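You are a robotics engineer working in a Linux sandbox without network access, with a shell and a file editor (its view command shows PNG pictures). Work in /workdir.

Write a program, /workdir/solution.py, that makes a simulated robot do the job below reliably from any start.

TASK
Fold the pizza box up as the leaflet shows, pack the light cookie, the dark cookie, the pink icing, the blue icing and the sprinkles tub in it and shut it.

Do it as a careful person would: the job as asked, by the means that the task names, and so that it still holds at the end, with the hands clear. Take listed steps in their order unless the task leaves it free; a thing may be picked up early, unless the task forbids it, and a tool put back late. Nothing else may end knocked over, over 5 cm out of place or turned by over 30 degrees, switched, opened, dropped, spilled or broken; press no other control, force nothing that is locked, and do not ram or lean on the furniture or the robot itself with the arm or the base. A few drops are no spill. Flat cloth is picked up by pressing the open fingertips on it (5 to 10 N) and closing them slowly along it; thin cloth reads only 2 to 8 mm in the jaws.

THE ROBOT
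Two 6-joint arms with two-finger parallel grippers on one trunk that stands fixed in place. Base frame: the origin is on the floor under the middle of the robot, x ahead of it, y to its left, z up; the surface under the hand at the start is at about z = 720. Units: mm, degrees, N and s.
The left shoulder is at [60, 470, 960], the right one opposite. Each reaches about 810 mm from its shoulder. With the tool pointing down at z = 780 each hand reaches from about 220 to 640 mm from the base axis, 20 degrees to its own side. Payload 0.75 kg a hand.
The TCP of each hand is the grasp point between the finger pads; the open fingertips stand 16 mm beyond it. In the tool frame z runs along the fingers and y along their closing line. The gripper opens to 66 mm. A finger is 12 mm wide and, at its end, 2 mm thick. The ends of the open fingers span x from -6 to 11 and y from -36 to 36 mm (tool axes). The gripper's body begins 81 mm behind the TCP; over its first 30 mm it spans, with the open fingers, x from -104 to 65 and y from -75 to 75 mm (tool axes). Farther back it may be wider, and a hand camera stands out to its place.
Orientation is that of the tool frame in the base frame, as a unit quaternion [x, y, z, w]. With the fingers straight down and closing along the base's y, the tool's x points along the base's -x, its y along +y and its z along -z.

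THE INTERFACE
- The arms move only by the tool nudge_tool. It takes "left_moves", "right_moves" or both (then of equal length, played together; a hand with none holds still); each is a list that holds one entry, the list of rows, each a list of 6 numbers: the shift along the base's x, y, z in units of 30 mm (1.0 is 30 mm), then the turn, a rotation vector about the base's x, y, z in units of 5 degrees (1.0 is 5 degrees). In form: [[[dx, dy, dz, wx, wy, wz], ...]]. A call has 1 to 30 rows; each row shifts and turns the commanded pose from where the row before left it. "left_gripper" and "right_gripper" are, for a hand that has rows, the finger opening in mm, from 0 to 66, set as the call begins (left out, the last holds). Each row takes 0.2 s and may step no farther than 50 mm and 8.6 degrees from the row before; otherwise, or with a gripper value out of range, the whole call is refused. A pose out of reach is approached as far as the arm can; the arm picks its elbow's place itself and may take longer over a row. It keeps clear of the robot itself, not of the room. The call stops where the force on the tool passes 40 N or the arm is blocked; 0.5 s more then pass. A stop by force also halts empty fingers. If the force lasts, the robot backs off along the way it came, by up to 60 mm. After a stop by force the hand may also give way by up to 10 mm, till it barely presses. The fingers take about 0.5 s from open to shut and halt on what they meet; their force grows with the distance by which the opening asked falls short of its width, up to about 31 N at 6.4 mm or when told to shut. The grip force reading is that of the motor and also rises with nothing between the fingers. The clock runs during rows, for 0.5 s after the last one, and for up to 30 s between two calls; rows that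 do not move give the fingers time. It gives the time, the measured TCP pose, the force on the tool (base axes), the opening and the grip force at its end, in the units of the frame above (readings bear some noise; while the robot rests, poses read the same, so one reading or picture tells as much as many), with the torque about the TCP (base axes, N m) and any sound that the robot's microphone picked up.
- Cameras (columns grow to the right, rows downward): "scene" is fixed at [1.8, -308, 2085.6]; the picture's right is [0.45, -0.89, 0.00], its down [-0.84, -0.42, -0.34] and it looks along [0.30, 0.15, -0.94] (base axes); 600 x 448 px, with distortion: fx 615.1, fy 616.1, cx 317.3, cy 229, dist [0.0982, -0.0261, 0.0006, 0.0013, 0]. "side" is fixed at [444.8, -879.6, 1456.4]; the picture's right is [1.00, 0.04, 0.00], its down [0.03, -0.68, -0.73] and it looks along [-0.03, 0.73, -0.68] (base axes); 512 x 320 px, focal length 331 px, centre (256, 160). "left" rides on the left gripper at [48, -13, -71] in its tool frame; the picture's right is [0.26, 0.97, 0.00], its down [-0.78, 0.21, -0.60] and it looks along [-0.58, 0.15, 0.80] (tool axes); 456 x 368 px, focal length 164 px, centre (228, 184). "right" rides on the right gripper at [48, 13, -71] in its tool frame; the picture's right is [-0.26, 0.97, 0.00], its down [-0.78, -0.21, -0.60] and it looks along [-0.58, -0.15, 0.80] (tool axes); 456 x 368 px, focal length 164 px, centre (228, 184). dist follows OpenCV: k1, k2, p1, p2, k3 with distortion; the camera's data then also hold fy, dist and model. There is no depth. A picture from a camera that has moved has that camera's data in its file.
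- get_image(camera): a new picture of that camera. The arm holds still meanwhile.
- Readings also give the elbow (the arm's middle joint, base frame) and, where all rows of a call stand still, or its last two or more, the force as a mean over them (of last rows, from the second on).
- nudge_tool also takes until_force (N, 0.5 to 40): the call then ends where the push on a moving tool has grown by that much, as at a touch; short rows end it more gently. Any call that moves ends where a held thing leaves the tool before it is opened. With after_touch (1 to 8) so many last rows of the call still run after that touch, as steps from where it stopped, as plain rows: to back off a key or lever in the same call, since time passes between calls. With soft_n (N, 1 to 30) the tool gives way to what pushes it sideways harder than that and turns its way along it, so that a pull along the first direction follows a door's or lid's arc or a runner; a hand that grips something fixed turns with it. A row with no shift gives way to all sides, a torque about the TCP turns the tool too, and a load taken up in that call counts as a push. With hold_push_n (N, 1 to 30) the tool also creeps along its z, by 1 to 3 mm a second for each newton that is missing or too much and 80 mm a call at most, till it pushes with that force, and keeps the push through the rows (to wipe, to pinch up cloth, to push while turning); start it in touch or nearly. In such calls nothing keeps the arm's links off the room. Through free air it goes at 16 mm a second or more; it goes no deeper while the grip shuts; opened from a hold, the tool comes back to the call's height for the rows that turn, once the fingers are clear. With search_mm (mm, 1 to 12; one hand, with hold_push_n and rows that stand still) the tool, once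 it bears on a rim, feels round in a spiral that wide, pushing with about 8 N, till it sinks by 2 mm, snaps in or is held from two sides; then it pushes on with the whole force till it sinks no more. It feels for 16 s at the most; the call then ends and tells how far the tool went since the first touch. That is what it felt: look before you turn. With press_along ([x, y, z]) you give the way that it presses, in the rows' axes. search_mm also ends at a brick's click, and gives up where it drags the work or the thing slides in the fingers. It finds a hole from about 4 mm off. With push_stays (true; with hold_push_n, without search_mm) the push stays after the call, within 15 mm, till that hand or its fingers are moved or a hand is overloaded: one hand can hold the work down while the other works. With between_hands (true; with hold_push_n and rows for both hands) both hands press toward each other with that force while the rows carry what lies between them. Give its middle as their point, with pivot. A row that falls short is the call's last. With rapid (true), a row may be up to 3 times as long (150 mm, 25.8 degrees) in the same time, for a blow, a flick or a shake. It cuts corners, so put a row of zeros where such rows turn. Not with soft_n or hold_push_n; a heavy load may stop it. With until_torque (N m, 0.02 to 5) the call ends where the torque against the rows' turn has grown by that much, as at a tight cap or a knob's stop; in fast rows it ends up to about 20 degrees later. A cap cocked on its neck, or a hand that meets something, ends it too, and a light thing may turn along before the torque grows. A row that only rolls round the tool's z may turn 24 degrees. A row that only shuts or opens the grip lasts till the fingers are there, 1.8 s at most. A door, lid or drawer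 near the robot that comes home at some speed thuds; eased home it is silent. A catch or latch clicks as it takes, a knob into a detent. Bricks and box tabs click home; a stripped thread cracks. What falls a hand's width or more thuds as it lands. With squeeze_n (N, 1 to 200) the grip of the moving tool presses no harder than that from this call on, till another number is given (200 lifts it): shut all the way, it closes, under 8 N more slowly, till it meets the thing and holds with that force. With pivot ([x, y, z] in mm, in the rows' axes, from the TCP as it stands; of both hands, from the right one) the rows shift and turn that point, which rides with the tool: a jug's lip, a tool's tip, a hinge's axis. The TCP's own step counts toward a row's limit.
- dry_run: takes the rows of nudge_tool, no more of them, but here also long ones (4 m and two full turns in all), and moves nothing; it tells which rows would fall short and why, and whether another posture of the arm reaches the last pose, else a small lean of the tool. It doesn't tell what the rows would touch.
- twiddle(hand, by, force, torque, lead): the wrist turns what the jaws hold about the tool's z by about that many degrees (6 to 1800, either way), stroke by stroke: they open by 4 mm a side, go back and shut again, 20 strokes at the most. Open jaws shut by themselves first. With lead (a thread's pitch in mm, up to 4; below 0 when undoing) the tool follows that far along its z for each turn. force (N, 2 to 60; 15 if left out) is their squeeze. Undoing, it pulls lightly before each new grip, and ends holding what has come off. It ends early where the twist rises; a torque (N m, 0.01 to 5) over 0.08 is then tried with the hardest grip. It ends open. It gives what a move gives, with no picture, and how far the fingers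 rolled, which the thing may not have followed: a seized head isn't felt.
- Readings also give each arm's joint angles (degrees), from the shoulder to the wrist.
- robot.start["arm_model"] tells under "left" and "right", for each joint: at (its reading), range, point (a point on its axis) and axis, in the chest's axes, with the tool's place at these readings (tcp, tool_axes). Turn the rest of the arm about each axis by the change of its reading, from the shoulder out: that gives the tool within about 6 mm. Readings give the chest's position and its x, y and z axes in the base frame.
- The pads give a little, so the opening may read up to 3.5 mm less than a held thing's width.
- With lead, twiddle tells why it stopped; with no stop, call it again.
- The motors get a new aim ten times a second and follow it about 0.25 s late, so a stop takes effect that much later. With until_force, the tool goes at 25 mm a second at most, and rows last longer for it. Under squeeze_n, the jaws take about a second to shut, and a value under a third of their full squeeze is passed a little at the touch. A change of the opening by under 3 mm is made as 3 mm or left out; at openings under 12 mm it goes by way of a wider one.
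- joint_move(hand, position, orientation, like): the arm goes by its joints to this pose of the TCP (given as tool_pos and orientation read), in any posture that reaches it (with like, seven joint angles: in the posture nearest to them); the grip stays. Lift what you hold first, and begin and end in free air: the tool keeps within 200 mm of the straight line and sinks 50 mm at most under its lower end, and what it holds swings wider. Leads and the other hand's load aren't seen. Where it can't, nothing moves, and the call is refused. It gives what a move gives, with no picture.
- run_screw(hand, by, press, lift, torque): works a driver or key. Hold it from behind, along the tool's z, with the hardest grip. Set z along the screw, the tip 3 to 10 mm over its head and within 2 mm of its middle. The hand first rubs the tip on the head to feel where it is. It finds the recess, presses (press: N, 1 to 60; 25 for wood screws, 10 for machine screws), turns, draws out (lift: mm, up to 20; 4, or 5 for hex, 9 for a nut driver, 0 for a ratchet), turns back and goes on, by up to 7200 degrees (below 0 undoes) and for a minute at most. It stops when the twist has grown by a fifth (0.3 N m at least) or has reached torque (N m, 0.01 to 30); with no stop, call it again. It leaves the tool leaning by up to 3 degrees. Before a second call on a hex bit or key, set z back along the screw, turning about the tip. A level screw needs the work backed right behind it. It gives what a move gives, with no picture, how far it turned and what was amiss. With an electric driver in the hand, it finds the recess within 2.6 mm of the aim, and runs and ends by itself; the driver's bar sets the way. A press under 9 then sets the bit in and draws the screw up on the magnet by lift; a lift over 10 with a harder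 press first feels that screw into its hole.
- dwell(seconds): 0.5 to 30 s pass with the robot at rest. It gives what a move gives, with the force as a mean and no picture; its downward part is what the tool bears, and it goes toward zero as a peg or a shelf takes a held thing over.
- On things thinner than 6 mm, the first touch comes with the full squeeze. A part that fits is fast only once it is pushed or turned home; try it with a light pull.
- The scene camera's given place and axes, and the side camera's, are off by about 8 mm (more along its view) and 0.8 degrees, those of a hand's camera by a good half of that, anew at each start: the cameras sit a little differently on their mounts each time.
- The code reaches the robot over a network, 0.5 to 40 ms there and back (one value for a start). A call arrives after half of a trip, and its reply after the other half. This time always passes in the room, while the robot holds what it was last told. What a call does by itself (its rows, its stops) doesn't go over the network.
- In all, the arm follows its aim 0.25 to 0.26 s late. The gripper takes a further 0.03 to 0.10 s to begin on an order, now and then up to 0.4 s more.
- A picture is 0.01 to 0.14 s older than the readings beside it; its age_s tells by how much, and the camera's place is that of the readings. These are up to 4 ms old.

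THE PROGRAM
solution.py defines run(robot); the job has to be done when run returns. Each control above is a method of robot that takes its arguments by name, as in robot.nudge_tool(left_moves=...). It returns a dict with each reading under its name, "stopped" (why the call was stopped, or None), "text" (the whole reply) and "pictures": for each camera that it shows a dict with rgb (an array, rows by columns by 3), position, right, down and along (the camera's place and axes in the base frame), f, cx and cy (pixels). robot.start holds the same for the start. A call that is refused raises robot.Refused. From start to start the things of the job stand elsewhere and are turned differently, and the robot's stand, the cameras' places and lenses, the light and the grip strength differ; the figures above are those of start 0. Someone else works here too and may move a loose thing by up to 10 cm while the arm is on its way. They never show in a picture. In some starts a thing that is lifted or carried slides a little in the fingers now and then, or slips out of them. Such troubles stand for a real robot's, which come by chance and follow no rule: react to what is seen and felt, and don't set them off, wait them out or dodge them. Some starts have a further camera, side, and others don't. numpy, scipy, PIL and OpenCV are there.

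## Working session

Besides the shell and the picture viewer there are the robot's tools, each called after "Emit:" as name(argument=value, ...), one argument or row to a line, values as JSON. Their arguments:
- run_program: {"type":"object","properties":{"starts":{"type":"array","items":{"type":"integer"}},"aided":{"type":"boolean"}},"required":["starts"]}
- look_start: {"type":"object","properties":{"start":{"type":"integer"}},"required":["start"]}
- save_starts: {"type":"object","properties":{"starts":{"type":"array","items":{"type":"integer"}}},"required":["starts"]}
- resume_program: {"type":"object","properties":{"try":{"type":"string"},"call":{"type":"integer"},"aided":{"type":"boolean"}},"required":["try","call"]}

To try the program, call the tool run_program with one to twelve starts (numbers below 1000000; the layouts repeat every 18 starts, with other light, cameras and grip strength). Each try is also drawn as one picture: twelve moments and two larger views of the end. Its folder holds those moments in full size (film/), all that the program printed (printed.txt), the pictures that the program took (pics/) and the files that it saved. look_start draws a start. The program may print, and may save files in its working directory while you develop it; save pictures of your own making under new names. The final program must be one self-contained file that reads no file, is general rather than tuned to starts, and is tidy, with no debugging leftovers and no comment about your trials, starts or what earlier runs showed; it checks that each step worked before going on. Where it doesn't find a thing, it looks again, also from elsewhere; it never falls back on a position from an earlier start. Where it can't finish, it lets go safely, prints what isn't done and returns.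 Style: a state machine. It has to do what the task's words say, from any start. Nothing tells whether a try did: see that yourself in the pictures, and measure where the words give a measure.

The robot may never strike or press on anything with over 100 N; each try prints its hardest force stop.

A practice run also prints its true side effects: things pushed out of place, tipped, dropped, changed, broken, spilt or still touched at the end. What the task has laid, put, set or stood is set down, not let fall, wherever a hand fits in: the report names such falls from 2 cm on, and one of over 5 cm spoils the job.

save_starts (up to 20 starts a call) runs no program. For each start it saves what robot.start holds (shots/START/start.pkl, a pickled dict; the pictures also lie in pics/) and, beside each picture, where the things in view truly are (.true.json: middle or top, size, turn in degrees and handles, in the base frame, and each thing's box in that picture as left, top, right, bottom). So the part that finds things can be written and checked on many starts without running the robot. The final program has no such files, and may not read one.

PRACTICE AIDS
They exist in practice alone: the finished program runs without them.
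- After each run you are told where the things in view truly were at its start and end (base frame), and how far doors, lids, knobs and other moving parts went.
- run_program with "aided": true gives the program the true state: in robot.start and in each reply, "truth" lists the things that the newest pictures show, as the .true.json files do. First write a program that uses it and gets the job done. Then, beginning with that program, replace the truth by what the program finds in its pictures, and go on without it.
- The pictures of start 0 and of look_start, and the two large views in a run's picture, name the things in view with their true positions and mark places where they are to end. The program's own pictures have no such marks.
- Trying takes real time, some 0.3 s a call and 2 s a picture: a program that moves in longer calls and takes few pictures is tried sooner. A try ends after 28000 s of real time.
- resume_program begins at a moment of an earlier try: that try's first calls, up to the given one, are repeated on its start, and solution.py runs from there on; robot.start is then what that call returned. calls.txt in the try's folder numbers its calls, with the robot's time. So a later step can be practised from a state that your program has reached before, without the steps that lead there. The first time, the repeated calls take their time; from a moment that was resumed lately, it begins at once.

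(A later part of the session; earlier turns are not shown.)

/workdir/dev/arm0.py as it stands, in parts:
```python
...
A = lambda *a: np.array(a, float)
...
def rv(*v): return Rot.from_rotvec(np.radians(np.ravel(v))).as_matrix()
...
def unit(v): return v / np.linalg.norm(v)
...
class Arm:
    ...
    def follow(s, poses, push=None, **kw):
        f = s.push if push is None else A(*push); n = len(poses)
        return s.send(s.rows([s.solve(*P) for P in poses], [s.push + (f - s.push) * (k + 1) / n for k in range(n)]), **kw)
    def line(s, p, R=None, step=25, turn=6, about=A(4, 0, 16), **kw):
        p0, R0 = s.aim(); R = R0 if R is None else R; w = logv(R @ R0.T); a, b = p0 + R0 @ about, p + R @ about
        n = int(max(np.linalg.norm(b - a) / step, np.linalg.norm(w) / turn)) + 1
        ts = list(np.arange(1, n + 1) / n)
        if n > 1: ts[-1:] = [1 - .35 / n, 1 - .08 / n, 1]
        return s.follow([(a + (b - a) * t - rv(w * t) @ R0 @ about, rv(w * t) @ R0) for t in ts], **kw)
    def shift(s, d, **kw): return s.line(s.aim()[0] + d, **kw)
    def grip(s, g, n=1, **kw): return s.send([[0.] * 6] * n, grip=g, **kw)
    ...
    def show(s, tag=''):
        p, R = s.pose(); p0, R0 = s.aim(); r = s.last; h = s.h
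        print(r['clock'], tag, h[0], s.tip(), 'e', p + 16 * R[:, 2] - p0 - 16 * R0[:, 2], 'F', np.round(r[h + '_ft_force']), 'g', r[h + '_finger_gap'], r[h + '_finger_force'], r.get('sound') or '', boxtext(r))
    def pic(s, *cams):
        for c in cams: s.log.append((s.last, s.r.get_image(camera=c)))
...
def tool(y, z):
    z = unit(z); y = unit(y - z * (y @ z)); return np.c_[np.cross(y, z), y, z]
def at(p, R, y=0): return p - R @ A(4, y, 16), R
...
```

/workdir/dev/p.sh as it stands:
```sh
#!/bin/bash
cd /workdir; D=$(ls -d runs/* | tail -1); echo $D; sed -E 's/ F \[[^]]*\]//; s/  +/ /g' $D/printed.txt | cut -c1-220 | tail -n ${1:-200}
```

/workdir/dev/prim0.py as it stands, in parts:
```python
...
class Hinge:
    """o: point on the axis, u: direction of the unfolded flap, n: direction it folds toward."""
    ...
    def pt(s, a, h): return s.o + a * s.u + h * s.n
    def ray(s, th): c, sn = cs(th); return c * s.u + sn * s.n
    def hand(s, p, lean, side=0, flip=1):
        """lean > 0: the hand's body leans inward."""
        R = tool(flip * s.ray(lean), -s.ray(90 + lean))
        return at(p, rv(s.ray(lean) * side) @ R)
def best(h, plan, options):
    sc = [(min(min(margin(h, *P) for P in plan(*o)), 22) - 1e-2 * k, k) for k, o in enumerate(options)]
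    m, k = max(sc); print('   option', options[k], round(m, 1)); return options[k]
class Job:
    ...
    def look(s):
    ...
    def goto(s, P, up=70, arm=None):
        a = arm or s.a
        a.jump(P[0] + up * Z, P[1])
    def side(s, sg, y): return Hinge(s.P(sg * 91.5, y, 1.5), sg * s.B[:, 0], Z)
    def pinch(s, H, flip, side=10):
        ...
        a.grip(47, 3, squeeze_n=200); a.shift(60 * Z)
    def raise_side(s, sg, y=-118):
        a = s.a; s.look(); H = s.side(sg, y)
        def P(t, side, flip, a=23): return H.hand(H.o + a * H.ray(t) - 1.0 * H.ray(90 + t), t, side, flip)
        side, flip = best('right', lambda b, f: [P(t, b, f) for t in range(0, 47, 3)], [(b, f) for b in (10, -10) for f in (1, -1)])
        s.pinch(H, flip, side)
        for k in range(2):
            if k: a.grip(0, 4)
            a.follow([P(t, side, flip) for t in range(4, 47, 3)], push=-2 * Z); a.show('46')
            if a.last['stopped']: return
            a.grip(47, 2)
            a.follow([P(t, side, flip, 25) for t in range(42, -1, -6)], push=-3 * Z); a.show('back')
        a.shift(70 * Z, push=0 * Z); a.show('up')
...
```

Emit:
resume_program(
  try="018_start13",
  call=15,
  aided=true,
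)

```text
start 13: the program ran to its end; ended at 124 s after 71 calls; force stops 2, the hardest at 40 N; side effects: none; picture: runs/021_start13/film.png
truly, at the start (base frame, mm): pizza box middle [358.0, -161.0, 721.0], turned -180.0 degrees; light cookie middle [331.0, 256.0, 732.0], turned -92.0 degrees; pizza box inside top [358.0, -163.0, 723.0], turned -180.0 degrees; dark cookie middle [341.0, 179.0, 732.0], turned -72.0 degrees; pink icing middle [418.0, 253.0, 735.0], turned -92.0 degrees; blue icing middle [426.0, 176.0, 735.0], turned -92.0 degrees; sprinkles tub middle [500.0, 212.0, 735.0], turned -92.0 degrees; pizza box right front ear middle [242.0, -39.0, 721.0], turned to -0.0 degrees (shut 90.0, open 0.0); pizza box front wall middle [358.0, -40.0, 721.0], turned to -0.0 degrees (shut 90.0, open 0.0); pizza box wall top middle [358.0, -13.0, 721.0], turned to -0.0 degrees (shut 90.0, open 0.0); pizza box inner wall middle [358.0, 14.0, 721.0], turned to 0.0 degrees (shut 90.0, open 0.0); pizza box right side middle [243.0, -162.0, 721.0], turned to 0.0 degrees (shut 90.0, open 0.0); teal party tray middle [412.0, 215.0, 725.0], turned -92.0 degrees; pizza box left front ear middle [473.0, -38.0, 721.0], turned to -0.0 degrees (shut 90.0, open 0.0); pizza box left side middle [474.0, -161.0, 721.0], turned to 0.0 degrees (shut 90.0, open 0.0); pizza box right back ear middle [243.0, -282.0, 721.0], turned to 0.0 degrees (shut 90.0, open 0.0)
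truly, at the end (base frame, mm): pizza box middle [427.0, -456.0, 722.0], turned 169.0 degrees; light cookie middle [331.0, 256.0, 732.0], turned -92.0 degrees; pizza box inside top [427.0, -458.0, 723.0], turned 169.0 degrees; dark cookie middle [341.0, 179.0, 732.0], turned -72.0 degrees; pink icing middle [418.0, 253.0, 735.0], turned -92.0 degrees; blue icing middle [426.0, 176.0, 735.0], turned -92.0 degrees; sprinkles tub middle [500.0, 212.0, 735.0], turned -92.0 degrees; pizza box right side middle [319.0, -436.0, 737.0], turned to 38.9 degrees (shut 90.0, open 0.0); pizza box right front ear middle [342.0, -315.0, 736.0], turned to -0.7 degrees (shut 90.0, open 0.0); pizza box right back ear middle [296.0, -554.0, 737.0], turned to 0.7 degrees (shut 90.0, open 0.0); pizza box front wall middle [450.0, -338.0, 722.0], turned to 0.2 degrees (shut 90.0, open 0.0); pizza box wall top middle [455.0, -311.0, 722.0], turned to 0.9 degrees (shut 90.0, open 0.0); pizza box back wall middle [404.0, -575.0, 722.0], turned to 0.0 degrees (shut 90.0, open 0.0); pizza box left side middle [522.0, -475.0, 745.0], turned to 76.4 degrees (shut 90.0, open 0.0); pizza box inner wall middle [460.0, -285.0, 722.0], turned to -0.1 degrees (shut 90.0, open 0.0); pizza box left front ear middle [546.0, -355.0, 745.0], turned to -1.1 degrees (shut 90.0, open 0.0)
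truly, parts that move: pizza box right front ear turns from 90 (shut) to 0 (open) degrees: -0 at the start, -4.7 to 8.4 on the way, -0.7 at the end; pizza box front wall turns from 90 (shut) to 0 (open) degrees: -0 at the start, -2.7 to 8.9 on the way, 0.2 at the end; pizza box wall top turns from 90 (shut) to 0 (open) degrees: -0 at the start, -0.1 to 2 on the way, 0.9 at the end; pizza box inner wall turns from 90 (shut) to 0 (open) degrees: 0 at the start, -0.1 to 0.2 on the way, -0.1 at the end; pizza box right side turns from 90 (shut) to 0 (open) degrees: 0 at the start, 0 to 82.7 on the way, 38.9 at the end; pizza box left front ear turns from 90 (shut) to 0 (open) degrees: -0 at the start, -11.4 to 1.8 on the way, -1.1 at the end; pizza box left side turns from 90 (shut) to 0 (open) degrees: 0 at the start, 0 to 137.4 on the way, 76.4 at the end; pizza box right back ear turns from 90 (shut) to 0 (open) degrees: 0 at the start, 0 to 0.9 on the way, 0.7 at the end
0.0  | [408.0, -455.0, 722.0] 171.0 t0 rfe=-1.2 rs=16.0 wt=1.4 lfe=-1.2 rbe=0.9 ls=76.8
101.5 46 r [ 316.6 -318.1  740.9] e [2.9 2.6 0.8] F [-12.  -2.   9.] g 40.1 32.6  | [406.0, -455.0, 721.0] 171.0 t0 rfe=-3.1 wt=1.3 rs=61.2 lfe=-1.1 ls=76.8 rbe=0.9
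104.8 back r [ 307.  -318.7  724.5] e [1.5 0.8 1.2] F [ 8.  5. -3.] g 46.8 0.0  | [406.0, -456.0, 722.0] 171.0 t0 rfe=-2.4 rs=25.1 wt=1.3 lfe=-1.1 rbe=0.9 ls=76.8
106.3 up r [ 306.2 -316.2  793.9] e [0.8 3.3 0.6] F [ -1.  -2. -10.] g 47.0 0.1  | [404.0, -452.0, 768.0] 170.0 t11 rfe=-4.7 fw=-2.7 rs=25.1 wt=1.3 lfe=-1.1 rbe=0.9 ls=76.8
LOOK [ 403.8 -452.4  722.8] 170.1 | [404.0, -452.0, 768.0] 170.0 t11 rfe=-4.7 fw=-2.7 rs=25.1 wt=1.3 lfe=-1.1 rbe=0.9 ls=76.8
   option (22, 1) 19.1
111.6 astride r [ 291.3 -433.   736.3] e [ 1.3 -0.5 -0. ] F [-8. -4.  8.] g 60.0 0.0  | [399.0, -450.0, 722.0] 172.0 t0 rs=25.0 rfe=-0.7 rbe=0.7 wt=0.9 ls=76.7 lfe=-1.1
113.3 shut r [ 292.3 -433.2  737.3] e [ 2.4 -0.7  1. ] F [-8. -3. 15.] g 16.6 33.4  | [413.0, -455.0, 721.0] 171.0 t0 rs=31.1 rfe=-0.7 rbe=0.7 wt=0.9 ls=76.6 lfe=-1.1
STOP stopped in row 6 (right hand): the force on the tool passed its limit at 40 N (the readings are from after the stop); the commanded pose is now the measured one
115.0 over r [ 302.3 -433.4  750.3] e [-0.  0.  0.] F [ 5.  4. 15.] g 13.0 32.2  | [413.0, -455.0, 721.0] 171.0 t0 rs=58.2 rfe=-0.7 rbe=0.7 wt=0.9 ls=76.6 lfe=-1.1
116.2 6 r [ 302.4 -433.5  750.5] e [ 0.1 -0.1  0.3] F [ 5.  2. 14.] g 12.5 30.5  | [413.0, -455.0, 721.0] 171.0 t0 rs=58.6 rfe=-0.7 rbe=0.7 wt=0.9 ls=76.6 lfe=-1.1
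117.9 14 r [ 303.5 -431.4  749.5] e [ 1.1  2.1 -0.7] F [5. 2. 5.] g 15.6 5.8  | [416.0, -454.0, 722.0] 171.0 t0 rs=53.2 rfe=-0.7 rbe=0.7 wt=0.9 ls=76.5 lfe=-1.1
119.0 0 r [ 303.8 -431.7  749.9] e [ 1.5  1.7 -0.4] F [ 5.  4. 11.] g 13.2 33.0  | [416.0, -454.0, 721.0] 171.0 t0 rs=56.6 rfe=-0.7 rbe=0.7 wt=0.9 ls=76.5 lfe=-1.1
STOP stopped in row 5 (right hand): the force on the tool passed its limit at 40 N (the readings are from after the stop); the commanded pose is now the measured one
120.7 back r [ 318.3 -433.1  757.6] e [ 0.  0. -0.] F [12.  3.  6.] g 8.4 30.1  | [416.0, -454.0, 721.0] 171.0 t0 rs=82.7 rfe=-0.7 rbe=0.7 wt=0.9 ls=76.5 lfe=-1.1
123.8 up r [ 319.5 -429.5  839.8] e [1.2 3.6 2.2] F [-3. -1. -9.] g 30.5 0.1  | [427.0, -456.0, 722.0] 169.0 t0 rs=38.9 rfe=-0.7 rbe=0.7 wt=0.9 ls=76.4 lfe=-1.1
LOOK [ 427.  -456.4  722.8] 169.1 | [427.0, -456.0, 722.0] 169.0 t0 rs=38.9 rfe=-0.7 rbe=0.7 wt=0.9 ls=76.4 lfe=-1.1
```

```bash
cd /workdir; bash dev/p.sh | head -26 | cut -c1-170
```

```text
runs/021_start13
restored /workdir/runs/018_start13/state.pkl 20.3
LOOK [ 399.7 -321.7 722.8] 167.7 | [400.0, -322.0, 722.0] 168.0 t0 
 option (-10, -1) 7.7
31.2 pinch r [ 541.2 -230.1 723.9] e [ 6.5 0.3 -0.3] g 42.0 10.0 | [401.0, -320.0, 722.0] 167.0 t0 
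33.2 pinched r [ 537.9 -230.1 724.5] e [1.2 0.7 1.7] g 41.3 32.6 | [398.0, -321.0, 722.0] 168.0 t0 ls=0.9
36.8 46 r [ 531. -229.6 740.2] e [ 0.5 -0.1 0. ] g 41.3 31.9 | [400.0, -319.0, 722.0] 167.0 t0 lfe=-1.8 ls=46.3
40.2 back r [ 540. -229.9 725.3] e [1.4 1.3 2. ] g 47.3 0.0 | [398.0, -321.0, 721.0] 168.0 t0 lfe=-1.2 wt=1.2 ls=18.2
45.3 46 r [ 530. -229.9 740.4] e [-0.5 -0.5 0.3] g 39.4 32.9 | [400.0, -321.0, 722.0] 167.0 t0 lfe=-2.4 wt=1.2 ls=64.5
48.6 back r [ 540.3 -229.5 725.7] e [1.7 1.7 2.4] g 47.0 0.0 | [399.0, -321.0, 722.0] 168.0 t0 lfe=-3.0 fw=-0.7 wt=1.2 ls=27.2
50.1 up r [ 539.7 -231.3 792.9] e [ 1. -0. -0.3] g 47.3 0.1 | [402.0, -325.0, 767.0] 169.0 t9 lfe=-5.6 fw=-1.7 wt=1.2 ls=27.2
LOOK [ 402.2 -325.4 722.8] 169.1 | [402.0, -325.0, 767.0] 169.0 t9 lfe=-5.6 fw=-1.7 wt=1.2 ls=27.2
 option (-12, -1) 14.3
53.6 astride r [ 518.4 -348.1 735.9] e [ 2.8 -0.8 -0.4] g 60.2 0.0 | [375.0, -444.0, 731.0] 170.0 t4 lfe=-6.1 ls=27.2 fw=-0.8 wt=1.2 bw=1.6
55.4 shut r [ 520.1 -346.7 737.9] e [4.6 0.6 1.6] g 2.6 32.7 | [413.0, -464.0, 723.0] 178.0 t1 lfe=-10.4 fw=1.1 wt=1.0 ls=71.8 rfe=1.1 rs=1.1 bw=-1.9
58.5 over r [ 504.3 -345.8 734.6] e [ 0.5 -0.8 2.4] g 2.2 33.0 | [407.0, -453.0, 737.0] 172.0 t9 lfe=-11.4 fw=8.9 wt=1.0 ls=137.4 rfe=8.4 rs=1.1 lbe=-1.2 bw=-3.5
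60.2 6 r [ 501.4 -346.1 730.1] e [-2.4 -1. -2.1] g 6.7 2.3 | [402.0, -451.0, 722.0] 173.0 t0 wt=0.6 ls=130.4 rfe=0.7 rs=1.0 lbe=-1.4
61.3 14 r [ 502.5 -346.2 732. ] e [-1.4 -1.1 -0.2] g 13.0 0.0 | [401.0, -451.0, 722.0] 173.0 t0 lfe=1.0 wt=0.6 ls=123.0 rfe=0.7 rs=1.0 lbe=-1.4
67.2 0 r [ 500.9 -345.7 729.7] e [-3. -0.6 -2.5] g 3.6 5.7 | [402.0, -451.0, 721.0] 173.0 t0 lfe=-1.2 ls=133.5 rfe=0.7 rs=1.0 lbe=-1.3
70.5 back r [ 514.2 -347. 735.7] e [-0.4 0.2 -0.8] g 1.9 33.1 | [404.0, -453.0, 723.0] 172.0 t1 lfe=-3.3 ls=82.2 rfe=0.7 lbe=-1.3 rs=1.0 bw=0.6
73.5 up r [ 515.5 -346.6 817.7] e [0.9 0.5 1.2] g 29.8 0.2 | [404.0, -453.0, 722.0] 172.0 t0 lfe=-1.2 ls=77.0 rfe=0.6 lbe=-1.3 rs=1.0
LOOK [ 403.8 -453. 722.8] 171.8 | [404.0, -453.0, 722.0] 172.0 t0 lfe=-1.2 ls=77.0 rfe=0.6 lbe=-1.3 rs=1.0
 option (10, -1) 21.5
87.8 pinch r [ 310.6 -316.8 723.6] e [ 1.3 3.3 -0.7] g 41.8 9.6 | [408.0, -453.0, 722.0] 171.0 t0 lfe=-1.2 rbe=0.9 ls=76.9
89.6 pinched r [ 310.8 -316.8 723.3] e [3.4 3. 0.5] g 41.3 32.2 | [408.0, -453.0, 722.0] 171.0 t0 rs=1.2 lfe=-1.2 rbe=0.9 ls=76.9
93.2 46 r [ 316.8 -318.2 741. ] e [3.2 2.5 0.8] g 41.3 31.8 | [408.0, -455.0, 722.0] 172.0 t0 rfe=-2.7 rs=45.9 lfe=-1.2 ls=76.9 rbe=0.9
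```

```bash
cd /workdir; tail -3 runs/021_start13/calls.txt; cat > dev/e7.py <<'EOF'
def run(robot):
    s = Job(robot); a = s.a; s.look(); H = s.side(-1, 0); flip = -1
    def Q(t): return H.hand(H.o + 15 * H.ray(90 + t), t, 0, flip)
    a.grip(40); s.goto(Q(-13)); a.line(*Q(-13))
    for top, T in ((30, 30), (47, 0), (47, 10), (47, 30), (47, 30), (47, 60)):
        a.grip(0, 4); a.follow([Q(t) for t in np.linspace(-10, top, 10)], push=-2 * Z); a.show(top)
        for k in range(0, T, 30): robot.dwell(seconds=min(T, 30))
        a.follow([Q(t) for t in np.linspace(top, -10, 10)]); a.grip(30, 3); a.show(('free', T))
    robot.dwell(seconds=30); a.grip(30); a.show('later')
EOF
cat dev/arm0.py dev/dbg.py dev/prim0.py dev/e7.py > solution.py
```

```text
84 123.8 s nudge_tool
85 123.8 s get_image
86 123.8 s get_image
```

Emit:
resume_program(
  try="021_start13",
  call=84,
  aided=true,
)

```text
start 13: the program crashed; ended at 129 s after 6 calls; force stops 2, the hardest at 40 N; side effects: kit box left side is still touched; picture: runs/022_start13/film.png
truly, at the start (base frame, mm): pizza box middle [358.0, -161.0, 721.0], turned -180.0 degrees; light cookie middle [331.0, 256.0, 732.0], turned -92.0 degrees; pizza box inside top [358.0, -163.0, 723.0], turned -180.0 degrees; dark cookie middle [341.0, 179.0, 732.0], turned -72.0 degrees; pink icing middle [418.0, 253.0, 735.0], turned -92.0 degrees; blue icing middle [426.0, 176.0, 735.0], turned -92.0 degrees; sprinkles tub middle [500.0, 212.0, 735.0], turned -92.0 degrees; pizza box right front ear middle [242.0, -39.0, 721.0], turned to -0.0 degrees (shut 90.0, open 0.0); pizza box front wall middle [358.0, -40.0, 721.0], turned to -0.0 degrees (shut 90.0, open 0.0); pizza box wall top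 middle [358.0, -13.0, 721.0], turned to -0.0 degrees (shut 90.0, open 0.0); pizza box inner wall middle [358.0, 14.0, 721.0], turned to 0.0 degrees (shut 90.0, open 0.0); pizza box right side middle [243.0, -162.0, 721.0], turned to 0.0 degrees (shut 90.0, open 0.0); teal party tray middle [412.0, 215.0, 725.0], turned -92.0 degrees; pizza box left front ear middle [473.0, -38.0, 721.0], turned to -0.0 degrees (shut 90.0, open 0.0); pizza box left side middle [474.0, -161.0, 721.0], turned to 0.0 degrees (shut 90.0, open 0.0); pizza box right back ear middle [243.0, -282.0, 721.0], turned to 0.0 degrees (shut 90.0, open 0.0)
truly, at the end (base frame, mm): pizza box middle [428.0, -457.0, 721.0], turned 169.0 degrees; light cookie middle [331.0, 256.0, 732.0], turned -92.0 degrees; pizza box inside top [427.0, -458.0, 723.0], turned 169.0 degrees; dark cookie middle [341.0, 179.0, 732.0], turned -72.0 degrees; pink icing middle [418.0, 253.0, 735.0], turned -92.0 degrees; blue icing middle [426.0, 176.0, 735.0], turned -92.0 degrees; sprinkles tub middle [500.0, 212.0, 735.0], turned -92.0 degrees; pizza box left side middle [523.0, -475.0, 745.0], turned to 76.4 degrees (shut 90.0, open 0.0); pizza box left back ear middle [501.0, -593.0, 745.0], turned to -1.3 degrees (shut 90.0, open 0.0); pizza box left front ear middle [547.0, -355.0, 745.0], turned to -1.1 degrees (shut 90.0, open 0.0); pizza box front wall middle [451.0, -338.0, 722.0], turned to 0.2 degrees (shut 90.0, open 0.0); pizza box back wall middle [405.0, -575.0, 722.0], turned to 0.0 degrees (shut 90.0, open 0.0); pizza box wall top middle [456.0, -311.0, 722.0], turned to 0.9 degrees (shut 90.0, open 0.0); pizza box inner wall middle [461.0, -285.0, 722.0], turned to -0.1 degrees (shut 90.0, open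 0.0); pizza box right side middle [319.0, -436.0, 737.0], turned to 38.9 degrees (shut 90.0, open 0.0); pizza box right back ear middle [297.0, -554.0, 737.0], turned to 0.7 degrees (shut 90.0, open 0.0)
truly, parts that move: pizza box right front ear turns from 90 (shut) to 0 (open) degrees: -0 at the start, -4.7 to 8.4 on the way, -0.7 at the end; pizza box front wall turns from 90 (shut) to 0 (open) degrees: -0 at the start, -2.7 to 8.9 on the way, 0.2 at the end; pizza box wall top turns from 90 (shut) to 0 (open) degrees: -0 at the start, -0.1 to 2 on the way, 0.9 at the end; pizza box inner wall turns from 90 (shut) to 0 (open) degrees: 0 at the start, -0.1 to 0.2 on the way, -0.1 at the end; pizza box right side turns from 90 (shut) to 0 (open) degrees: 0 at the start, 0 to 82.7 on the way, 38.9 at the end; pizza box left front ear turns from 90 (shut) to 0 (open) degrees: -0 at the start, -11.4 to 1.8 on the way, -1.1 at the end; pizza box left side turns from 90 (shut) to 0 (open) degrees: 0 at the start, 0 to 137.4 on the way, 76.4 at the end; pizza box right back ear turns from 90 (shut) to 0 (open) degrees: 0 at the start, 0 to 0.9 on the way, 0.7 at the end
restored /workdir/runs/021_start13/state.pkl 123.8
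LOOK [ 427.  -456.4  722.8] 169.1 | [427.0, -456.0, 722.0] 169.0 t0 rs=38.9 rfe=-0.7 rbe=0.7 wt=0.9 ls=76.4 lfe=-1.1
Traceback (most recent call last):
  File "solution.py", line 228, in run
    a.grip(0, 4); a.follow([Q(t) for t in np.linspace(-10, top, 10)], push=-2 * Z); a.show(top)
                  ~~~~~~~~^^^^^^^^^^^^^^^^^^^^^^^^^^^^^^^^^^^^^^^^^^^^^^^^^^^^^^^^
  File "solution.py", line 84, in follow
    return s.send(s.rows([s.solve(*P) for P in poses], [s.push + (f - s.push) * (k + 1) / n for k in range(n)]), **kw)
                          ~~~~~~~^^^^
  File "solution.py", line 59, in solve
    assert margin(s.h, p, R) > -3, (p, ik(s.h, p, R))
           ^^^^^^^^^^^^^^^^^^^^^^
AssertionError: (array([ 504.5, -467.2,  752.3]), array([  3. ,  30.5, 118. , -42.2,   8.9, -35.6]))
```

```bash
cd /workdir; python3 - <<'EOF'
s=open('dev/e7.py').read()
s=s.replace("    def Q(t): return H.hand(H.o + 15 * H.ray(90 + t), t, 0, flip)\n","    side, flip = best('right', lambda b, f: [H.hand(H.o + 15 * H.ray(90 + t), t, b, f) for t in range(-13, 48, 5)], [(b, f) for b in (15, -15, 25, -25) for f in (1, -1)])\n    def Q(t): return H.hand(H.o + 15 * H.ray(90 + t), t, side, flip)\n")
open('dev/e7.py','w').write(s)
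EOF
cat dev/arm0.py dev/dbg.py dev/prim0.py dev/e7.py > solution.py
```

```text
(no output)
```

Emit:
resume_program(
  try="021_start13",
  call=84,
  aided=true,
)

```text
start 13: the program ran to its end; ended at 371 s after 37 calls; force stops 0; side effects: none; picture: runs/023_start13/film.png
truly, at the start (base frame, mm): pizza box middle [358.0, -161.0, 721.0], turned -180.0 degrees; light cookie middle [331.0, 256.0, 732.0], turned -92.0 degrees; pizza box inside top [358.0, -163.0, 723.0], turned -180.0 degrees; dark cookie middle [341.0, 179.0, 732.0], turned -72.0 degrees; pink icing middle [418.0, 253.0, 735.0], turned -92.0 degrees; blue icing middle [426.0, 176.0, 735.0], turned -92.0 degrees; sprinkles tub middle [500.0, 212.0, 735.0], turned -92.0 degrees; pizza box right front ear middle [242.0, -39.0, 721.0], turned to -0.0 degrees (shut 90.0, open 0.0); pizza box front wall middle [358.0, -40.0, 721.0], turned to -0.0 degrees (shut 90.0, open 0.0); pizza box wall top middle [358.0, -13.0, 721.0], turned to -0.0 degrees (shut 90.0, open 0.0); pizza box inner wall middle [358.0, 14.0, 721.0], turned to 0.0 degrees (shut 90.0, open 0.0); pizza box right side middle [243.0, -162.0, 721.0], turned to 0.0 degrees (shut 90.0, open 0.0); teal party tray middle [412.0, 215.0, 725.0], turned -92.0 degrees; pizza box left front ear middle [473.0, -38.0, 721.0], turned to -0.0 degrees (shut 90.0, open 0.0); pizza box left side middle [474.0, -161.0, 721.0], turned to 0.0 degrees (shut 90.0, open 0.0); pizza box right back ear middle [243.0, -282.0, 721.0], turned to 0.0 degrees (shut 90.0, open 0.0)
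truly, at the end (base frame, mm): pizza box middle [425.0, -464.0, 722.0], turned 169.0 degrees; light cookie middle [331.0, 256.0, 732.0], turned -92.0 degrees; pizza box inside top [425.0, -465.0, 723.0], turned 169.0 degrees; dark cookie middle [341.0, 179.0, 732.0], turned -72.0 degrees; pink icing middle [418.0, 253.0, 735.0], turned -92.0 degrees; blue icing middle [426.0, 176.0, 735.0], turned -92.0 degrees; sprinkles tub middle [500.0, 212.0, 735.0], turned -92.0 degrees; pizza box left side middle [519.0, -482.0, 746.0], turned to 79.8 degrees (shut 90.0, open 0.0); pizza box left front ear middle [544.0, -363.0, 745.0], turned to -1.1 degrees (shut 90.0, open 0.0); pizza box left back ear middle [496.0, -600.0, 746.0], turned to -1.1 degrees (shut 90.0, open 0.0); pizza box front wall middle [449.0, -345.0, 722.0], turned to 0.8 degrees (shut 90.0, open 0.0); pizza box back wall middle [401.0, -582.0, 722.0], turned to -0.1 degrees (shut 90.0, open 0.0); pizza box wall top middle [454.0, -318.0, 722.0], turned to 0.8 degrees (shut 90.0, open 0.0); pizza box inner wall middle [460.0, -292.0, 723.0], turned to -0.1 degrees (shut 90.0, open 0.0); pizza box right side middle [317.0, -442.0, 737.0], turned to 38.4 degrees (shut 90.0, open 0.0); pizza box right front ear middle [341.0, -322.0, 736.0], turned to -0.7 degrees (shut 90.0, open 0.0)
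truly, parts that move: pizza box right front ear turns from 90 (shut) to 0 (open) degrees: -0 at the start, -0.7 to -0 on the way, -0.7 at the end; pizza box front wall turns from 90 (shut) to 0 (open) degrees: -0 at the start, -0 to 1.1 on the way, 0.8 at the end; pizza box wall top turns from 90 (shut) to 0 (open) degrees: -0 at the start, -0 to 0.9 on the way, 0.8 at the end; pizza box inner wall turns from 90 (shut) to 0 (open) degrees: 0 at the start, -0.1 to 0 on the way, -0.1 at the end; pizza box right side turns from 90 (shut) to 0 (open) degrees: 0 at the start, 0 to 38.9 on the way, 38.4 at the end; pizza box left front ear turns from 90 (shut) to 0 (open) degrees: -0 at the start, -3.1 to -0 on the way, -1.1 at the end; pizza box left side turns from 90 (shut) to 0 (open) degrees: 0 at the start, 0 to 136.7 on the way, 79.8 at the end; pizza box right back ear turns from 90 (shut) to 0 (open) degrees: 0 at the start, 0 to 0.7 on the way, 0.7 at the end
restored /workdir/runs/021_start13/state.pkl 123.8
LOOK [ 427.  -456.4  722.8] 169.1 | [427.0, -456.0, 722.0] 169.0 t0 rs=38.9 rfe=-0.7 rbe=0.7 wt=0.9 ls=76.4 lfe=-1.1
   option (-15, -1) 14.4
132.1 30 r [ 509.9 -471.9  736.9] e [ 0.4  0.3 -0.4] F [11.  2. -9.] g 1.9 32.7  | [430.0, -453.0, 722.0] 169.0 t0 ls=119.4 lfe=-1.1 lbe=-1.3 wt=0.9 rs=38.7 rfe=-0.7
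166.5 ('free', 30) r [ 519.6 -474.7  736.9] e [ 0.2 -0.5 -2.2] F [-16.  -1.   3.] g 29.8 0.1  | [429.0, -455.0, 722.0] 169.0 t0 ls=77.0 lfe=-1.1 lbe=-1.3 fw=0.7 wt=0.9 rs=38.7 rfe=-0.7
170.5 47 r [ 505.3 -472.1  733.5] e [-0.8 -0.5 -1. ] F [6. 2. 5.] g 1.9 32.9  | [428.0, -453.0, 722.0] 169.0 t0 ls=135.4 lfe=-1.2 lbe=-1.3 fw=0.7 wt=0.9 rs=38.6 rfe=-0.7
174.6 ('free', 0) r [ 519.3 -473.8  738.4] e [-0.2  0.4 -0.6] F [-18.  -2.   4.] g 29.8 0.1  | [427.0, -455.0, 722.0] 169.0 t0 ls=77.7 lfe=-1.4 lbe=-1.4 fw=0.9 wt=0.9 rs=38.6 rfe=-0.7
178.9 47 r [ 505.1 -472.2  733.4] e [-1.  -0.6 -1.1] F [4. 1. 7.] g 1.9 32.9  | [428.0, -455.0, 721.0] 168.0 t0 ls=136.0 lfe=-1.8 lbe=-1.8 fw=0.8 wt=0.9 rs=38.6 rfe=-0.7
193.5 ('free', 10) r [ 519.6 -473.7  737.2] e [ 0.2  0.5 -1.8] F [-19.  -2.   4.] g 29.8 0.0  | [428.0, -457.0, 722.0] 169.0 t0 ls=80.2 lfe=-1.2 lbe=-1.1 fw=0.7 wt=0.9 rs=38.5 rfe=-0.7
197.5 47 r [ 504.9 -471.1  732.3] e [-1.2  0.5 -2.3] F [6. 1. 5.] g 1.9 33.3  | [426.0, -455.0, 722.0] 169.0 t0 ls=135.7 lfe=-1.4 lbe=-1.3 fw=0.7 wt=0.9 rs=38.5 rfe=-0.7
232.1 ('free', 30) r [ 519.1 -472.8  737.7] e [-0.3  1.4 -1.4] F [-6.  0.  4.] g 29.8 0.1  | [426.0, -459.0, 722.0] 169.0 t0 ls=79.7 lfe=-1.2 lbe=-1.2 fw=0.8 wt=0.9 rs=38.5 rfe=-0.7
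236.2 47 r [ 504.6 -471.5  732.9] e [-1.4  0.1 -1.7] F [5. 1. 5.] g 1.9 32.7  | [426.0, -458.0, 721.0] 168.0 t0 ls=135.9 lfe=-1.5 lbe=-1.4 fw=0.7 wt=0.9 rs=38.5 rfe=-0.7
270.8 ('free', 30) r [ 519.9 -473.3  738. ] e [ 0.5  0.9 -1.1] F [-19.  -2.   4.] g 29.8 0.0  | [427.0, -462.0, 722.0] 169.0 t0 ls=79.9 lfe=-1.2 lbe=-1.1 fw=1.1 wt=0.8 rs=38.5 rfe=-0.7
275.1 47 r [ 505.3 -471.2  732.9] e [-0.8  0.4 -1.6] F [7. 1. 5.] g 1.9 33.3  | [427.0, -460.0, 721.0] 169.0 t0 ls=136.0 lfe=-1.7 fw=0.7 lbe=-1.6 wt=0.8 rs=38.4 rfe=-0.7
340.2 ('free', 60) r [ 518.8 -473.4  738.9] e [-0.6  0.8 -0.1] F [-18.  -1.   3.] g 29.8 0.2  | [425.0, -464.0, 722.0] 169.0 t0 ls=79.8 lfe=-1.1 lbe=-1.1 fw=0.8 wt=0.8 rs=38.4 rfe=-0.7
371.4 later r [ 520.3 -474.   737.2] e [ 0.9  0.2 -1.9] F [-4. -0.  2.] g 29.8 0.0  | [425.0, -464.0, 722.0] 169.0 t0 ls=79.8 lfe=-1.1 lbe=-1.1 fw=0.8 wt=0.8 rs=38.4 rfe=-0.7
```

```bash
cd /workdir; python3 - <<'EOF'
s=open('dev/prim0.py').read()
i=s.index('    def raise_side(')
s=s[:i]+'''    def hold(s, t=8): s.a.last = s.a.r.dwell(seconds=t)
    def raise_side(s, sg, y=-118):
        a = s.a; s.look(); H = s.side(sg, y)
        def P(t, side, flip, a=23): return H.hand(H.o + a * H.ray(t) - 1.0 * H.ray(90 + t), t, side, flip)
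        side, flip = best('right', lambda b, f: [P(t, b, f) for t in range(0, 47, 3)], [(b, f) for b in (10, -10) for f in (1, -1)])
        s.pinch(H, flip, side)
        for k in range(3):
            if k: a.grip(0, 4, squeeze_n=200 if k == 1 else 12)
            a.follow([P(t, side, flip) for t in range(4, 47, 3)], push=-2 * Z); s.hold(); a.show('46')
            a.grip(47, 2, squeeze_n=200)
            a.follow([P(t, side, flip, 25) for t in range(42, -1, -6)], push=-3 * Z)
        a.show('back'); a.shift(70 * Z, push=0 * Z); a.show('up')
    def stand_side(s, sg, over, l0=-12):
        a = s.a; s.look(); H = s.side(sg, 0); d = 27
        def plan(side, flip): return [H.hand(H.o + 6 * H.u + d * H.ray(90 + t), t, side, flip) for t in np.linspace(l0, over, 14)]
        side, flip = best('right', plan, [(b, f) for b in (0, 12, -12, 22, -22) for f in (1, -1)])
        Ps = plan(side, flip); a.grip(60, squeeze_n=200)
        P0 = H.hand(H.pt(12, 14), l0, side, flip)
        s.goto(P0); a.line(*P0)
        a.grip(30, 2); a.show('30'); a.line(*Ps[0], grip=0); a.grip(0, 2); a.show('shut'); a.grip(7, 2); a.grip(0, 2)
        a.follow(Ps[1:], push=-2 * Z); s.hold(10); a.show('over'); a.pic('right', 'side')
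        a.follow(Ps[::-1][:-2], push=0 * Z)
        a.grip(30, 3); a.shift(80 * Z); a.show('up')
'''
open('dev/prim0.py','w').write(s)
EOF
cat > dev/e6.py <<'EOF'
def run(robot):
    s = Job(robot); a = s.a
    s.raise_side(-1); s.raise_side(1); s.stand_side(-1, 56); s.stand_side(1, 56); s.look()
EOF
cat dev/arm0.py dev/dbg.py dev/prim0.py dev/e6.py > solution.py
```

```text
(no output)
```

Emit:
resume_program(
  try="018_start13",
  call=15,
  aided=true,
)

```text
start 13: the program ran to its end; ended at 212 s after 90 calls; force stops 0; side effects: none; picture: runs/024_start13/film.png
truly, at the start (base frame, mm): pizza box middle [358.0, -161.0, 721.0], turned -180.0 degrees; light cookie middle [331.0, 256.0, 732.0], turned -92.0 degrees; pizza box inside top [358.0, -163.0, 723.0], turned -180.0 degrees; dark cookie middle [341.0, 179.0, 732.0], turned -72.0 degrees; pink icing middle [418.0, 253.0, 735.0], turned -92.0 degrees; blue icing middle [426.0, 176.0, 735.0], turned -92.0 degrees; sprinkles tub middle [500.0, 212.0, 735.0], turned -92.0 degrees; pizza box right front ear middle [242.0, -39.0, 721.0], turned to -0.0 degrees (shut 90.0, open 0.0); pizza box front wall middle [358.0, -40.0, 721.0], turned to -0.0 degrees (shut 90.0, open 0.0); pizza box wall top middle [358.0, -13.0, 721.0], turned to -0.0 degrees (shut 90.0, open 0.0); pizza box inner wall middle [358.0, 14.0, 721.0], turned to 0.0 degrees (shut 90.0, open 0.0); pizza box right side middle [243.0, -162.0, 721.0], turned to 0.0 degrees (shut 90.0, open 0.0); teal party tray middle [412.0, 215.0, 725.0], turned -92.0 degrees; pizza box left front ear middle [473.0, -38.0, 721.0], turned to -0.0 degrees (shut 90.0, open 0.0); pizza box left side middle [474.0, -161.0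, 721.0], turned to 0.0 degrees (shut 90.0, open 0.0); pizza box right back ear middle [243.0, -282.0, 721.0], turned to 0.0 degrees (shut 90.0, open 0.0)
truly, at the end (base frame, mm): pizza box middle [403.0, -327.0, 722.0], turned 164.0 degrees; light cookie middle [331.0, 256.0, 732.0], turned -92.0 degrees; pizza box inside top [403.0, -328.0, 723.0], turned 164.0 degrees; dark cookie middle [341.0, 179.0, 732.0], turned -72.0 degrees; pink icing middle [418.0, 253.0, 735.0], turned -92.0 degrees; blue icing middle [426.0, 176.0, 735.0], turned -92.0 degrees; sprinkles tub middle [500.0, 212.0, 735.0], turned -92.0 degrees; pizza box right side middle [313.0, -301.0, 746.0], turned to 85.2 degrees (shut 90.0, open 0.0); pizza box right front ear middle [346.0, -183.0, 745.0], turned to -1.9 degrees (shut 90.0, open 0.0); pizza box right back ear middle [279.0, -416.0, 745.0], turned to -2.7 degrees (shut 90.0, open 0.0); pizza box front wall middle [437.0, -211.0, 722.0], turned to 0.4 degrees (shut 90.0, open 0.0); pizza box back wall middle [370.0, -443.0, 722.0], turned to -0.0 degrees (shut 90.0, open 0.0); pizza box wall top middle [444.0, -185.0, 722.0], turned to 0.9 degrees (shut 90.0, open 0.0); pizza box left side middle [493.0, -353.0, 746.0], turned to 84.7 degrees (shut 90.0, open 0.0); pizza box inner wall middle [452.0, -159.0, 723.0], turned to 0.5 degrees (shut 90.0, open 0.0); pizza box left front ear middle [530.0, -236.0, 745.0], turned to -7.0 degrees (shut 90.0, open 0.0)
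truly, parts that move: pizza box right front ear turns from 90 (shut) to 0 (open) degrees: -0 at the start, -15.1 to 1.5 on the way, -1.9 at the end; pizza box front wall turns from 90 (shut) to 0 (open) degrees: -0 at the start, -1.6 to 1.1 on the way, 0.4 at the end; pizza box wall top turns from 90 (shut) to 0 (open) degrees: -0 at the start, -0 to 1.2 on the way, 0.9 at the end; pizza box inner wall turns from 90 (shut) to 0 (open) degrees: 0 at the start, 0 to 0.5 on the way, 0.5 at the end; pizza box right side turns from 90 (shut) to 0 (open) degrees: 0 at the start, 0 to 143.2 on the way, 85.2 at the end; pizza box left front ear turns from 90 (shut) to 0 (open) degrees: -0 at the start, -18.3 to 1.5 on the way, -7 at the end; pizza box left side turns from 90 (shut) to 0 (open) degrees: 0 at the start, -0.1 to 142.6 on the way, 84.7 at the end; pizza box right back ear turns from 90 (shut) to 0 (open) degrees: 0 at the start, -15.5 to 0.3 on the way, -2.7 at the end
lfe=1.4 ls=77.8
110.7 46 r [ 338.7 -185.6  740.8] e [1.8 1.5 0.7] F [-8. -3.  7.] g 41.3 30.7  | [418.0, -330.0, 722.0] 167.0 t0 rfe=-2.3 wt=0.6 rs=46.0 lfe=1.4 ls=77.8
127.6 46 r [ 338.9 -185.7  740.6] e [2.1 1.4 0.5] F [-8. -4.  7.] g 37.7 31.7  | [414.0, -331.0, 722.0] 167.0 t0 rfe=-2.4 wt=1.2 rs=70.4 lfe=1.4 ls=77.7
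148.7 46 r [ 339.6 -186.1  740.3] e [2.7 1.  0.2] F [-8. -4.  5.] g 2.9 14.3  | [396.0, -329.0, 731.0] 166.0 t4 rfe=-2.1 fw=-0.9 wt=1.2 rs=126.7 lfe=1.3 ls=77.5 bw=-1.5
151.9 back r [ 329.6 -185.1  725.4] e [0.8 0.2 2.1] F [ 9.  8. -4.] g 46.6 0.1  | [399.0, -330.0, 722.0] 165.0 t0 rfe=1.5 wt=1.1 rs=74.3 lfe=1.3 ls=77.4
153.4 up r [ 328.3 -183.9  793.2] e [-0.5  1.4 -0. ] F [ -3.  -1. -10.] g 46.8 0.0  | [399.0, -330.0, 722.0] 165.0 t0 rfe=1.5 wt=1.1 rs=74.3 lfe=1.3 ls=77.4
LOOK [ 398.6 -329.6  722.8] 165.2 | [399.0, -330.0, 722.0] 165.0 t0 rfe=1.5 wt=1.1 rs=74.3 lfe=1.3 ls=77.4
   option (-12, -1) 19.2
158.7 30 r [ 499.8 -357.7  736.3] e [ 1.2 -1.7 -2. ] F [-18.  -6.   4.] g 29.8 0.1  | [399.0, -330.0, 722.0] 165.0 t0 ls=77.4 lfe=1.3 wt=1.1 rs=74.3 rfe=1.5
160.9 shut r [ 497.6 -357.5  751.8] e [-0.6 -1.6  1.1] F [16.  5. -9.] g 1.9 32.5  | [408.0, -331.0, 731.0] 164.0 t4 ls=73.9 lfe=1.2 wt=1.1 rs=74.2 rfe=1.3
176.8 over r [ 471.6 -351.4  741.3] e [ 0.3 -2.7  1.9] F [ 4. -2. 12.] g 2.2 33.3  | [408.0, -328.0, 721.0] 164.0 t0 ls=142.6 lfe=-18.3 lbe=-18.3 rs=74.0 wt=1.0 rfe=1.2
182.9 up r [ 494.6 -355.6  831.8] e [ 1.1 -1.   0.5] F [-2. -1. -9.] g 29.8 0.1  | [408.0, -328.0, 722.0] 164.0 t0 ls=85.1 lfe=-7.0 lbe=-7.0 fw=0.6 wt=1.0 rs=74.0
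LOOK [ 408.  -328.   722.8] 164.3 | [408.0, -328.0, 722.0] 164.0 t0 ls=85.1 lfe=-7.0 lbe=-7.0 fw=0.6 wt=1.0 rs=74.0 rfe=1.2
   option (12, 1) 11.0
188.1 30 r [ 307.  -299.8  736.7] e [-1.4  0.1 -1.6] F [-5. -5.  6.] g 29.8 0.0  | [408.0, -328.0, 722.0] 164.0 t0 rs=74.0 rfe=1.2 fw=0.6 wt=1.0 ls=85.1 lfe=-7.0
190.3 shut r [ 307.4 -300.6  750.3] e [-1.4 -0.5 -0.4] F [  3.   4. -11.] g 1.9 32.9  | [399.0, -327.0, 729.0] 164.0 t4 rs=74.4 rfe=1.2 wt=1.0 ls=84.9 lfe=-7.0
206.2 over r [ 337.2 -306.3  741.5] e [1.5 1.3 2.1] F [-5. -0.  9.] g 2.2 33.2  | [402.0, -327.0, 721.0] 165.0 t0 rs=143.2 rfe=-15.0 rbe=-15.5 ls=84.7 wt=0.9 lfe=-7.0
212.2 up r [ 313.4 -299.3  831.7] e [-0.1  2.1  0.5] F [ -1.  -2. -10.] g 29.8 0.0  | [403.0, -327.0, 722.0] 164.0 t0 rs=85.2 rfe=-1.9 rbe=-2.7 wt=0.9 ls=84.7 lfe=-7.0
LOOK [ 403.  -326.8  722.8] 163.8 | [403.0, -327.0, 722.0] 164.0 t0 rs=85.2 rfe=-1.9 rbe=-2.7 wt=0.9 ls=84.7 lfe=-7.0
```

```bash
cd /workdir; bash dev/p.sh | head -22 | cut -c1-150
```

```text
runs/024_start13
restored /workdir/runs/018_start13/state.pkl 20.3
LOOK [ 399.7 -321.7 722.8] 167.7 | [400.0, -322.0, 722.0] 168.0 t0 
 option (-10, -1) 7.7
31.9 pinch r [ 540.5 -231.4 724.4] e [ 5.8 -1.1 0.1] g 41.8 9.6 | [400.0, -321.0, 722.0] 167.0 t0 
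33.8 pinched r [ 537.7 -232. 724.5] e [ 1. -1.2 1.7] g 41.3 31.3 | [398.0, -322.0, 721.0] 167.0 t0 ls=0.9
46.0 46 r [ 529.9 -229.5 740.4] e [-0.6 -0.1 0.2] g 41.3 31.2 | [399.0, -319.0, 722.0] 168.0 t0 lfe=-1.8 ls=46.4
63.0 46 r [ 530.3 -229.4 740. ] e [-0.2 0.1 -0.2] g 38.4 32.2 | [401.0, -320.0, 722.0] 167.0 t0 lfe=-2.8 wt=1.1 ls=67.6
81.3 46 r [ 527.4 -231.3 735.1] e [-3.1 -1.8 -5.1] g 2.4 14.2 | [420.0, -326.0, 723.0] 166.0 t1 wt=0.6 ls=132.9 rfe=1.0 rs=0.8 bw=-0.6
84.5 back r [ 542.2 -229.5 726.7] e [3.6 1.7 3.4] g 46.8 0.1 | [417.0, -325.0, 722.0] 167.0 t0 lfe=1.5 wt=0.6 ls=77.9 rfe=1.0 rs=0.7
86.1 up r [ 539.3 -230.3 794.1] e [0.6 1. 0.9] g 47.0 0.0 | [416.0, -326.0, 722.0] 167.0 t0 lfe=1.4 wt=0.6 ls=77.9 rfe=1.0 rs=0.7
LOOK [ 416.4 -326. 722.8] 167.3 | [416.0, -326.0, 722.0] 167.0 t0 lfe=1.4 wt=0.6 ls=77.9 rfe=1.0 rs=0.7
 option (-10, 1) 12.8
96.6 pinch r [ 330.7 -182.2 723.7] e [-2. 3.9 -0.6] g 41.8 10.0 | [415.0, -326.0, 722.0] 167.0 t0 rfe=0.7 wt=0.6 lfe=1.4 ls=77.8
98.7 pinched r [ 330.2 -183.8 722.9] e [-0.5 1.9 0.1] g 41.3 30.9 | [415.0, -327.0, 722.0] 167.0 t0 wt=0.6 lfe=1.4 ls=77.8
110.7 46 r [ 338.7 -185.6 740.8] e [1.8 1.5 0.7] g 41.3 30.7 | [418.0, -330.0, 722.0] 167.0 t0 rfe=-2.3 wt=0.6 rs=46.0 lfe=1.4 ls=77.8
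127.6 46 r [ 338.9 -185.7 740.6] e [2.1 1.4 0.5] g 37.7 31.7 | [414.0, -331.0, 722.0] 167.0 t0 rfe=-2.4 wt=1.2 rs=70.4 lfe=1.4 ls=77.7
148.7 46 r [ 339.6 -186.1 740.3] e [2.7 1. 0.2] g 2.9 14.3 | [396.0, -329.0, 731.0] 166.0 t4 rfe=-2.1 fw=-0.9 wt=1.2 rs=126.7 lfe=1.3 ls=77.5 bw=-1.5
151.9 back r [ 329.6 -185.1 725.4] e [0.8 0.2 2.1] g 46.6 0.1 | [399.0, -330.0, 722.0] 165.0 t0 rfe=1.5 wt=1.1 rs=74.3 lfe=1.3 ls=77.4
153.4 up r [ 328.3 -183.9 793.2] e [-0.5 1.4 -0. ] g 46.8 0.0 | [399.0, -330.0, 722.0] 165.0 t0 rfe=1.5 wt=1.1 rs=74.3 lfe=1.3 ls=77.4
LOOK [ 398.6 -329.6 722.8] 165.2 | [399.0, -330.0, 722.0] 165.0 t0 rfe=1.5 wt=1.1 rs=74.3 lfe=1.3 ls=77.4
 option (-12, -1) 19.2
```

```bash
cd /workdir; tail -3 runs/024_start13/calls.txt; cat >> dev/prim0.py <<'EOF'
    def ear(s, sg, sy, top=145, bias=0, push=8):
        a = s.a; s.look(); o = s.P(sg * 91.5, sy * 93.3, 0); H = Hinge(o, sy * s.B[:, 1], -sg * s.B[:, 0])
        def P(t, flip, z=20):
            p = o + 38 * H.ray(t) + z * Z; R = tool(flip * H.ray(90 + t), -Z)
            to = unit((s.c - p) * A(1, 1, 0))
            return at(p, rv(np.cross(Z, to) * bias) @ R)
        flip, = best('right', lambda f: [P(t, f) for t in range(0, top + 1, 10)], [(1,), (-1,)])
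        a.grip(30); s.goto(P(0, flip)); a.line(*P(0, flip)); a.grip(0, 3); a.show('held')
        for t0 in range(0, top, 50):
            a.follow([P(t, flip) for t in np.linspace(t0, min(t0 + 50, top), 9)], push=-push * Z); a.show(t0 + 50)
        s.hold(); a.pic('right', 'side')
        a.follow([P(t, flip) for t in np.linspace(top, 85, 9)], push=0 * Z); a.grip(30, 2); a.shift(70 * Z); a.show('up')
EOF
cat > dev/e6.py <<'EOF'
def run(robot):
    s = Job(robot); a = s.a
    s.ear(-1, -1, bias=0); s.ear(1, -1, bias=5); s.look()
EOF
cat dev/arm0.py dev/dbg.py dev/prim0.py dev/e6.py > solution.py
```

```text
103 212.2 s nudge_tool
104 212.3 s get_image
105 212.3 s get_image
```

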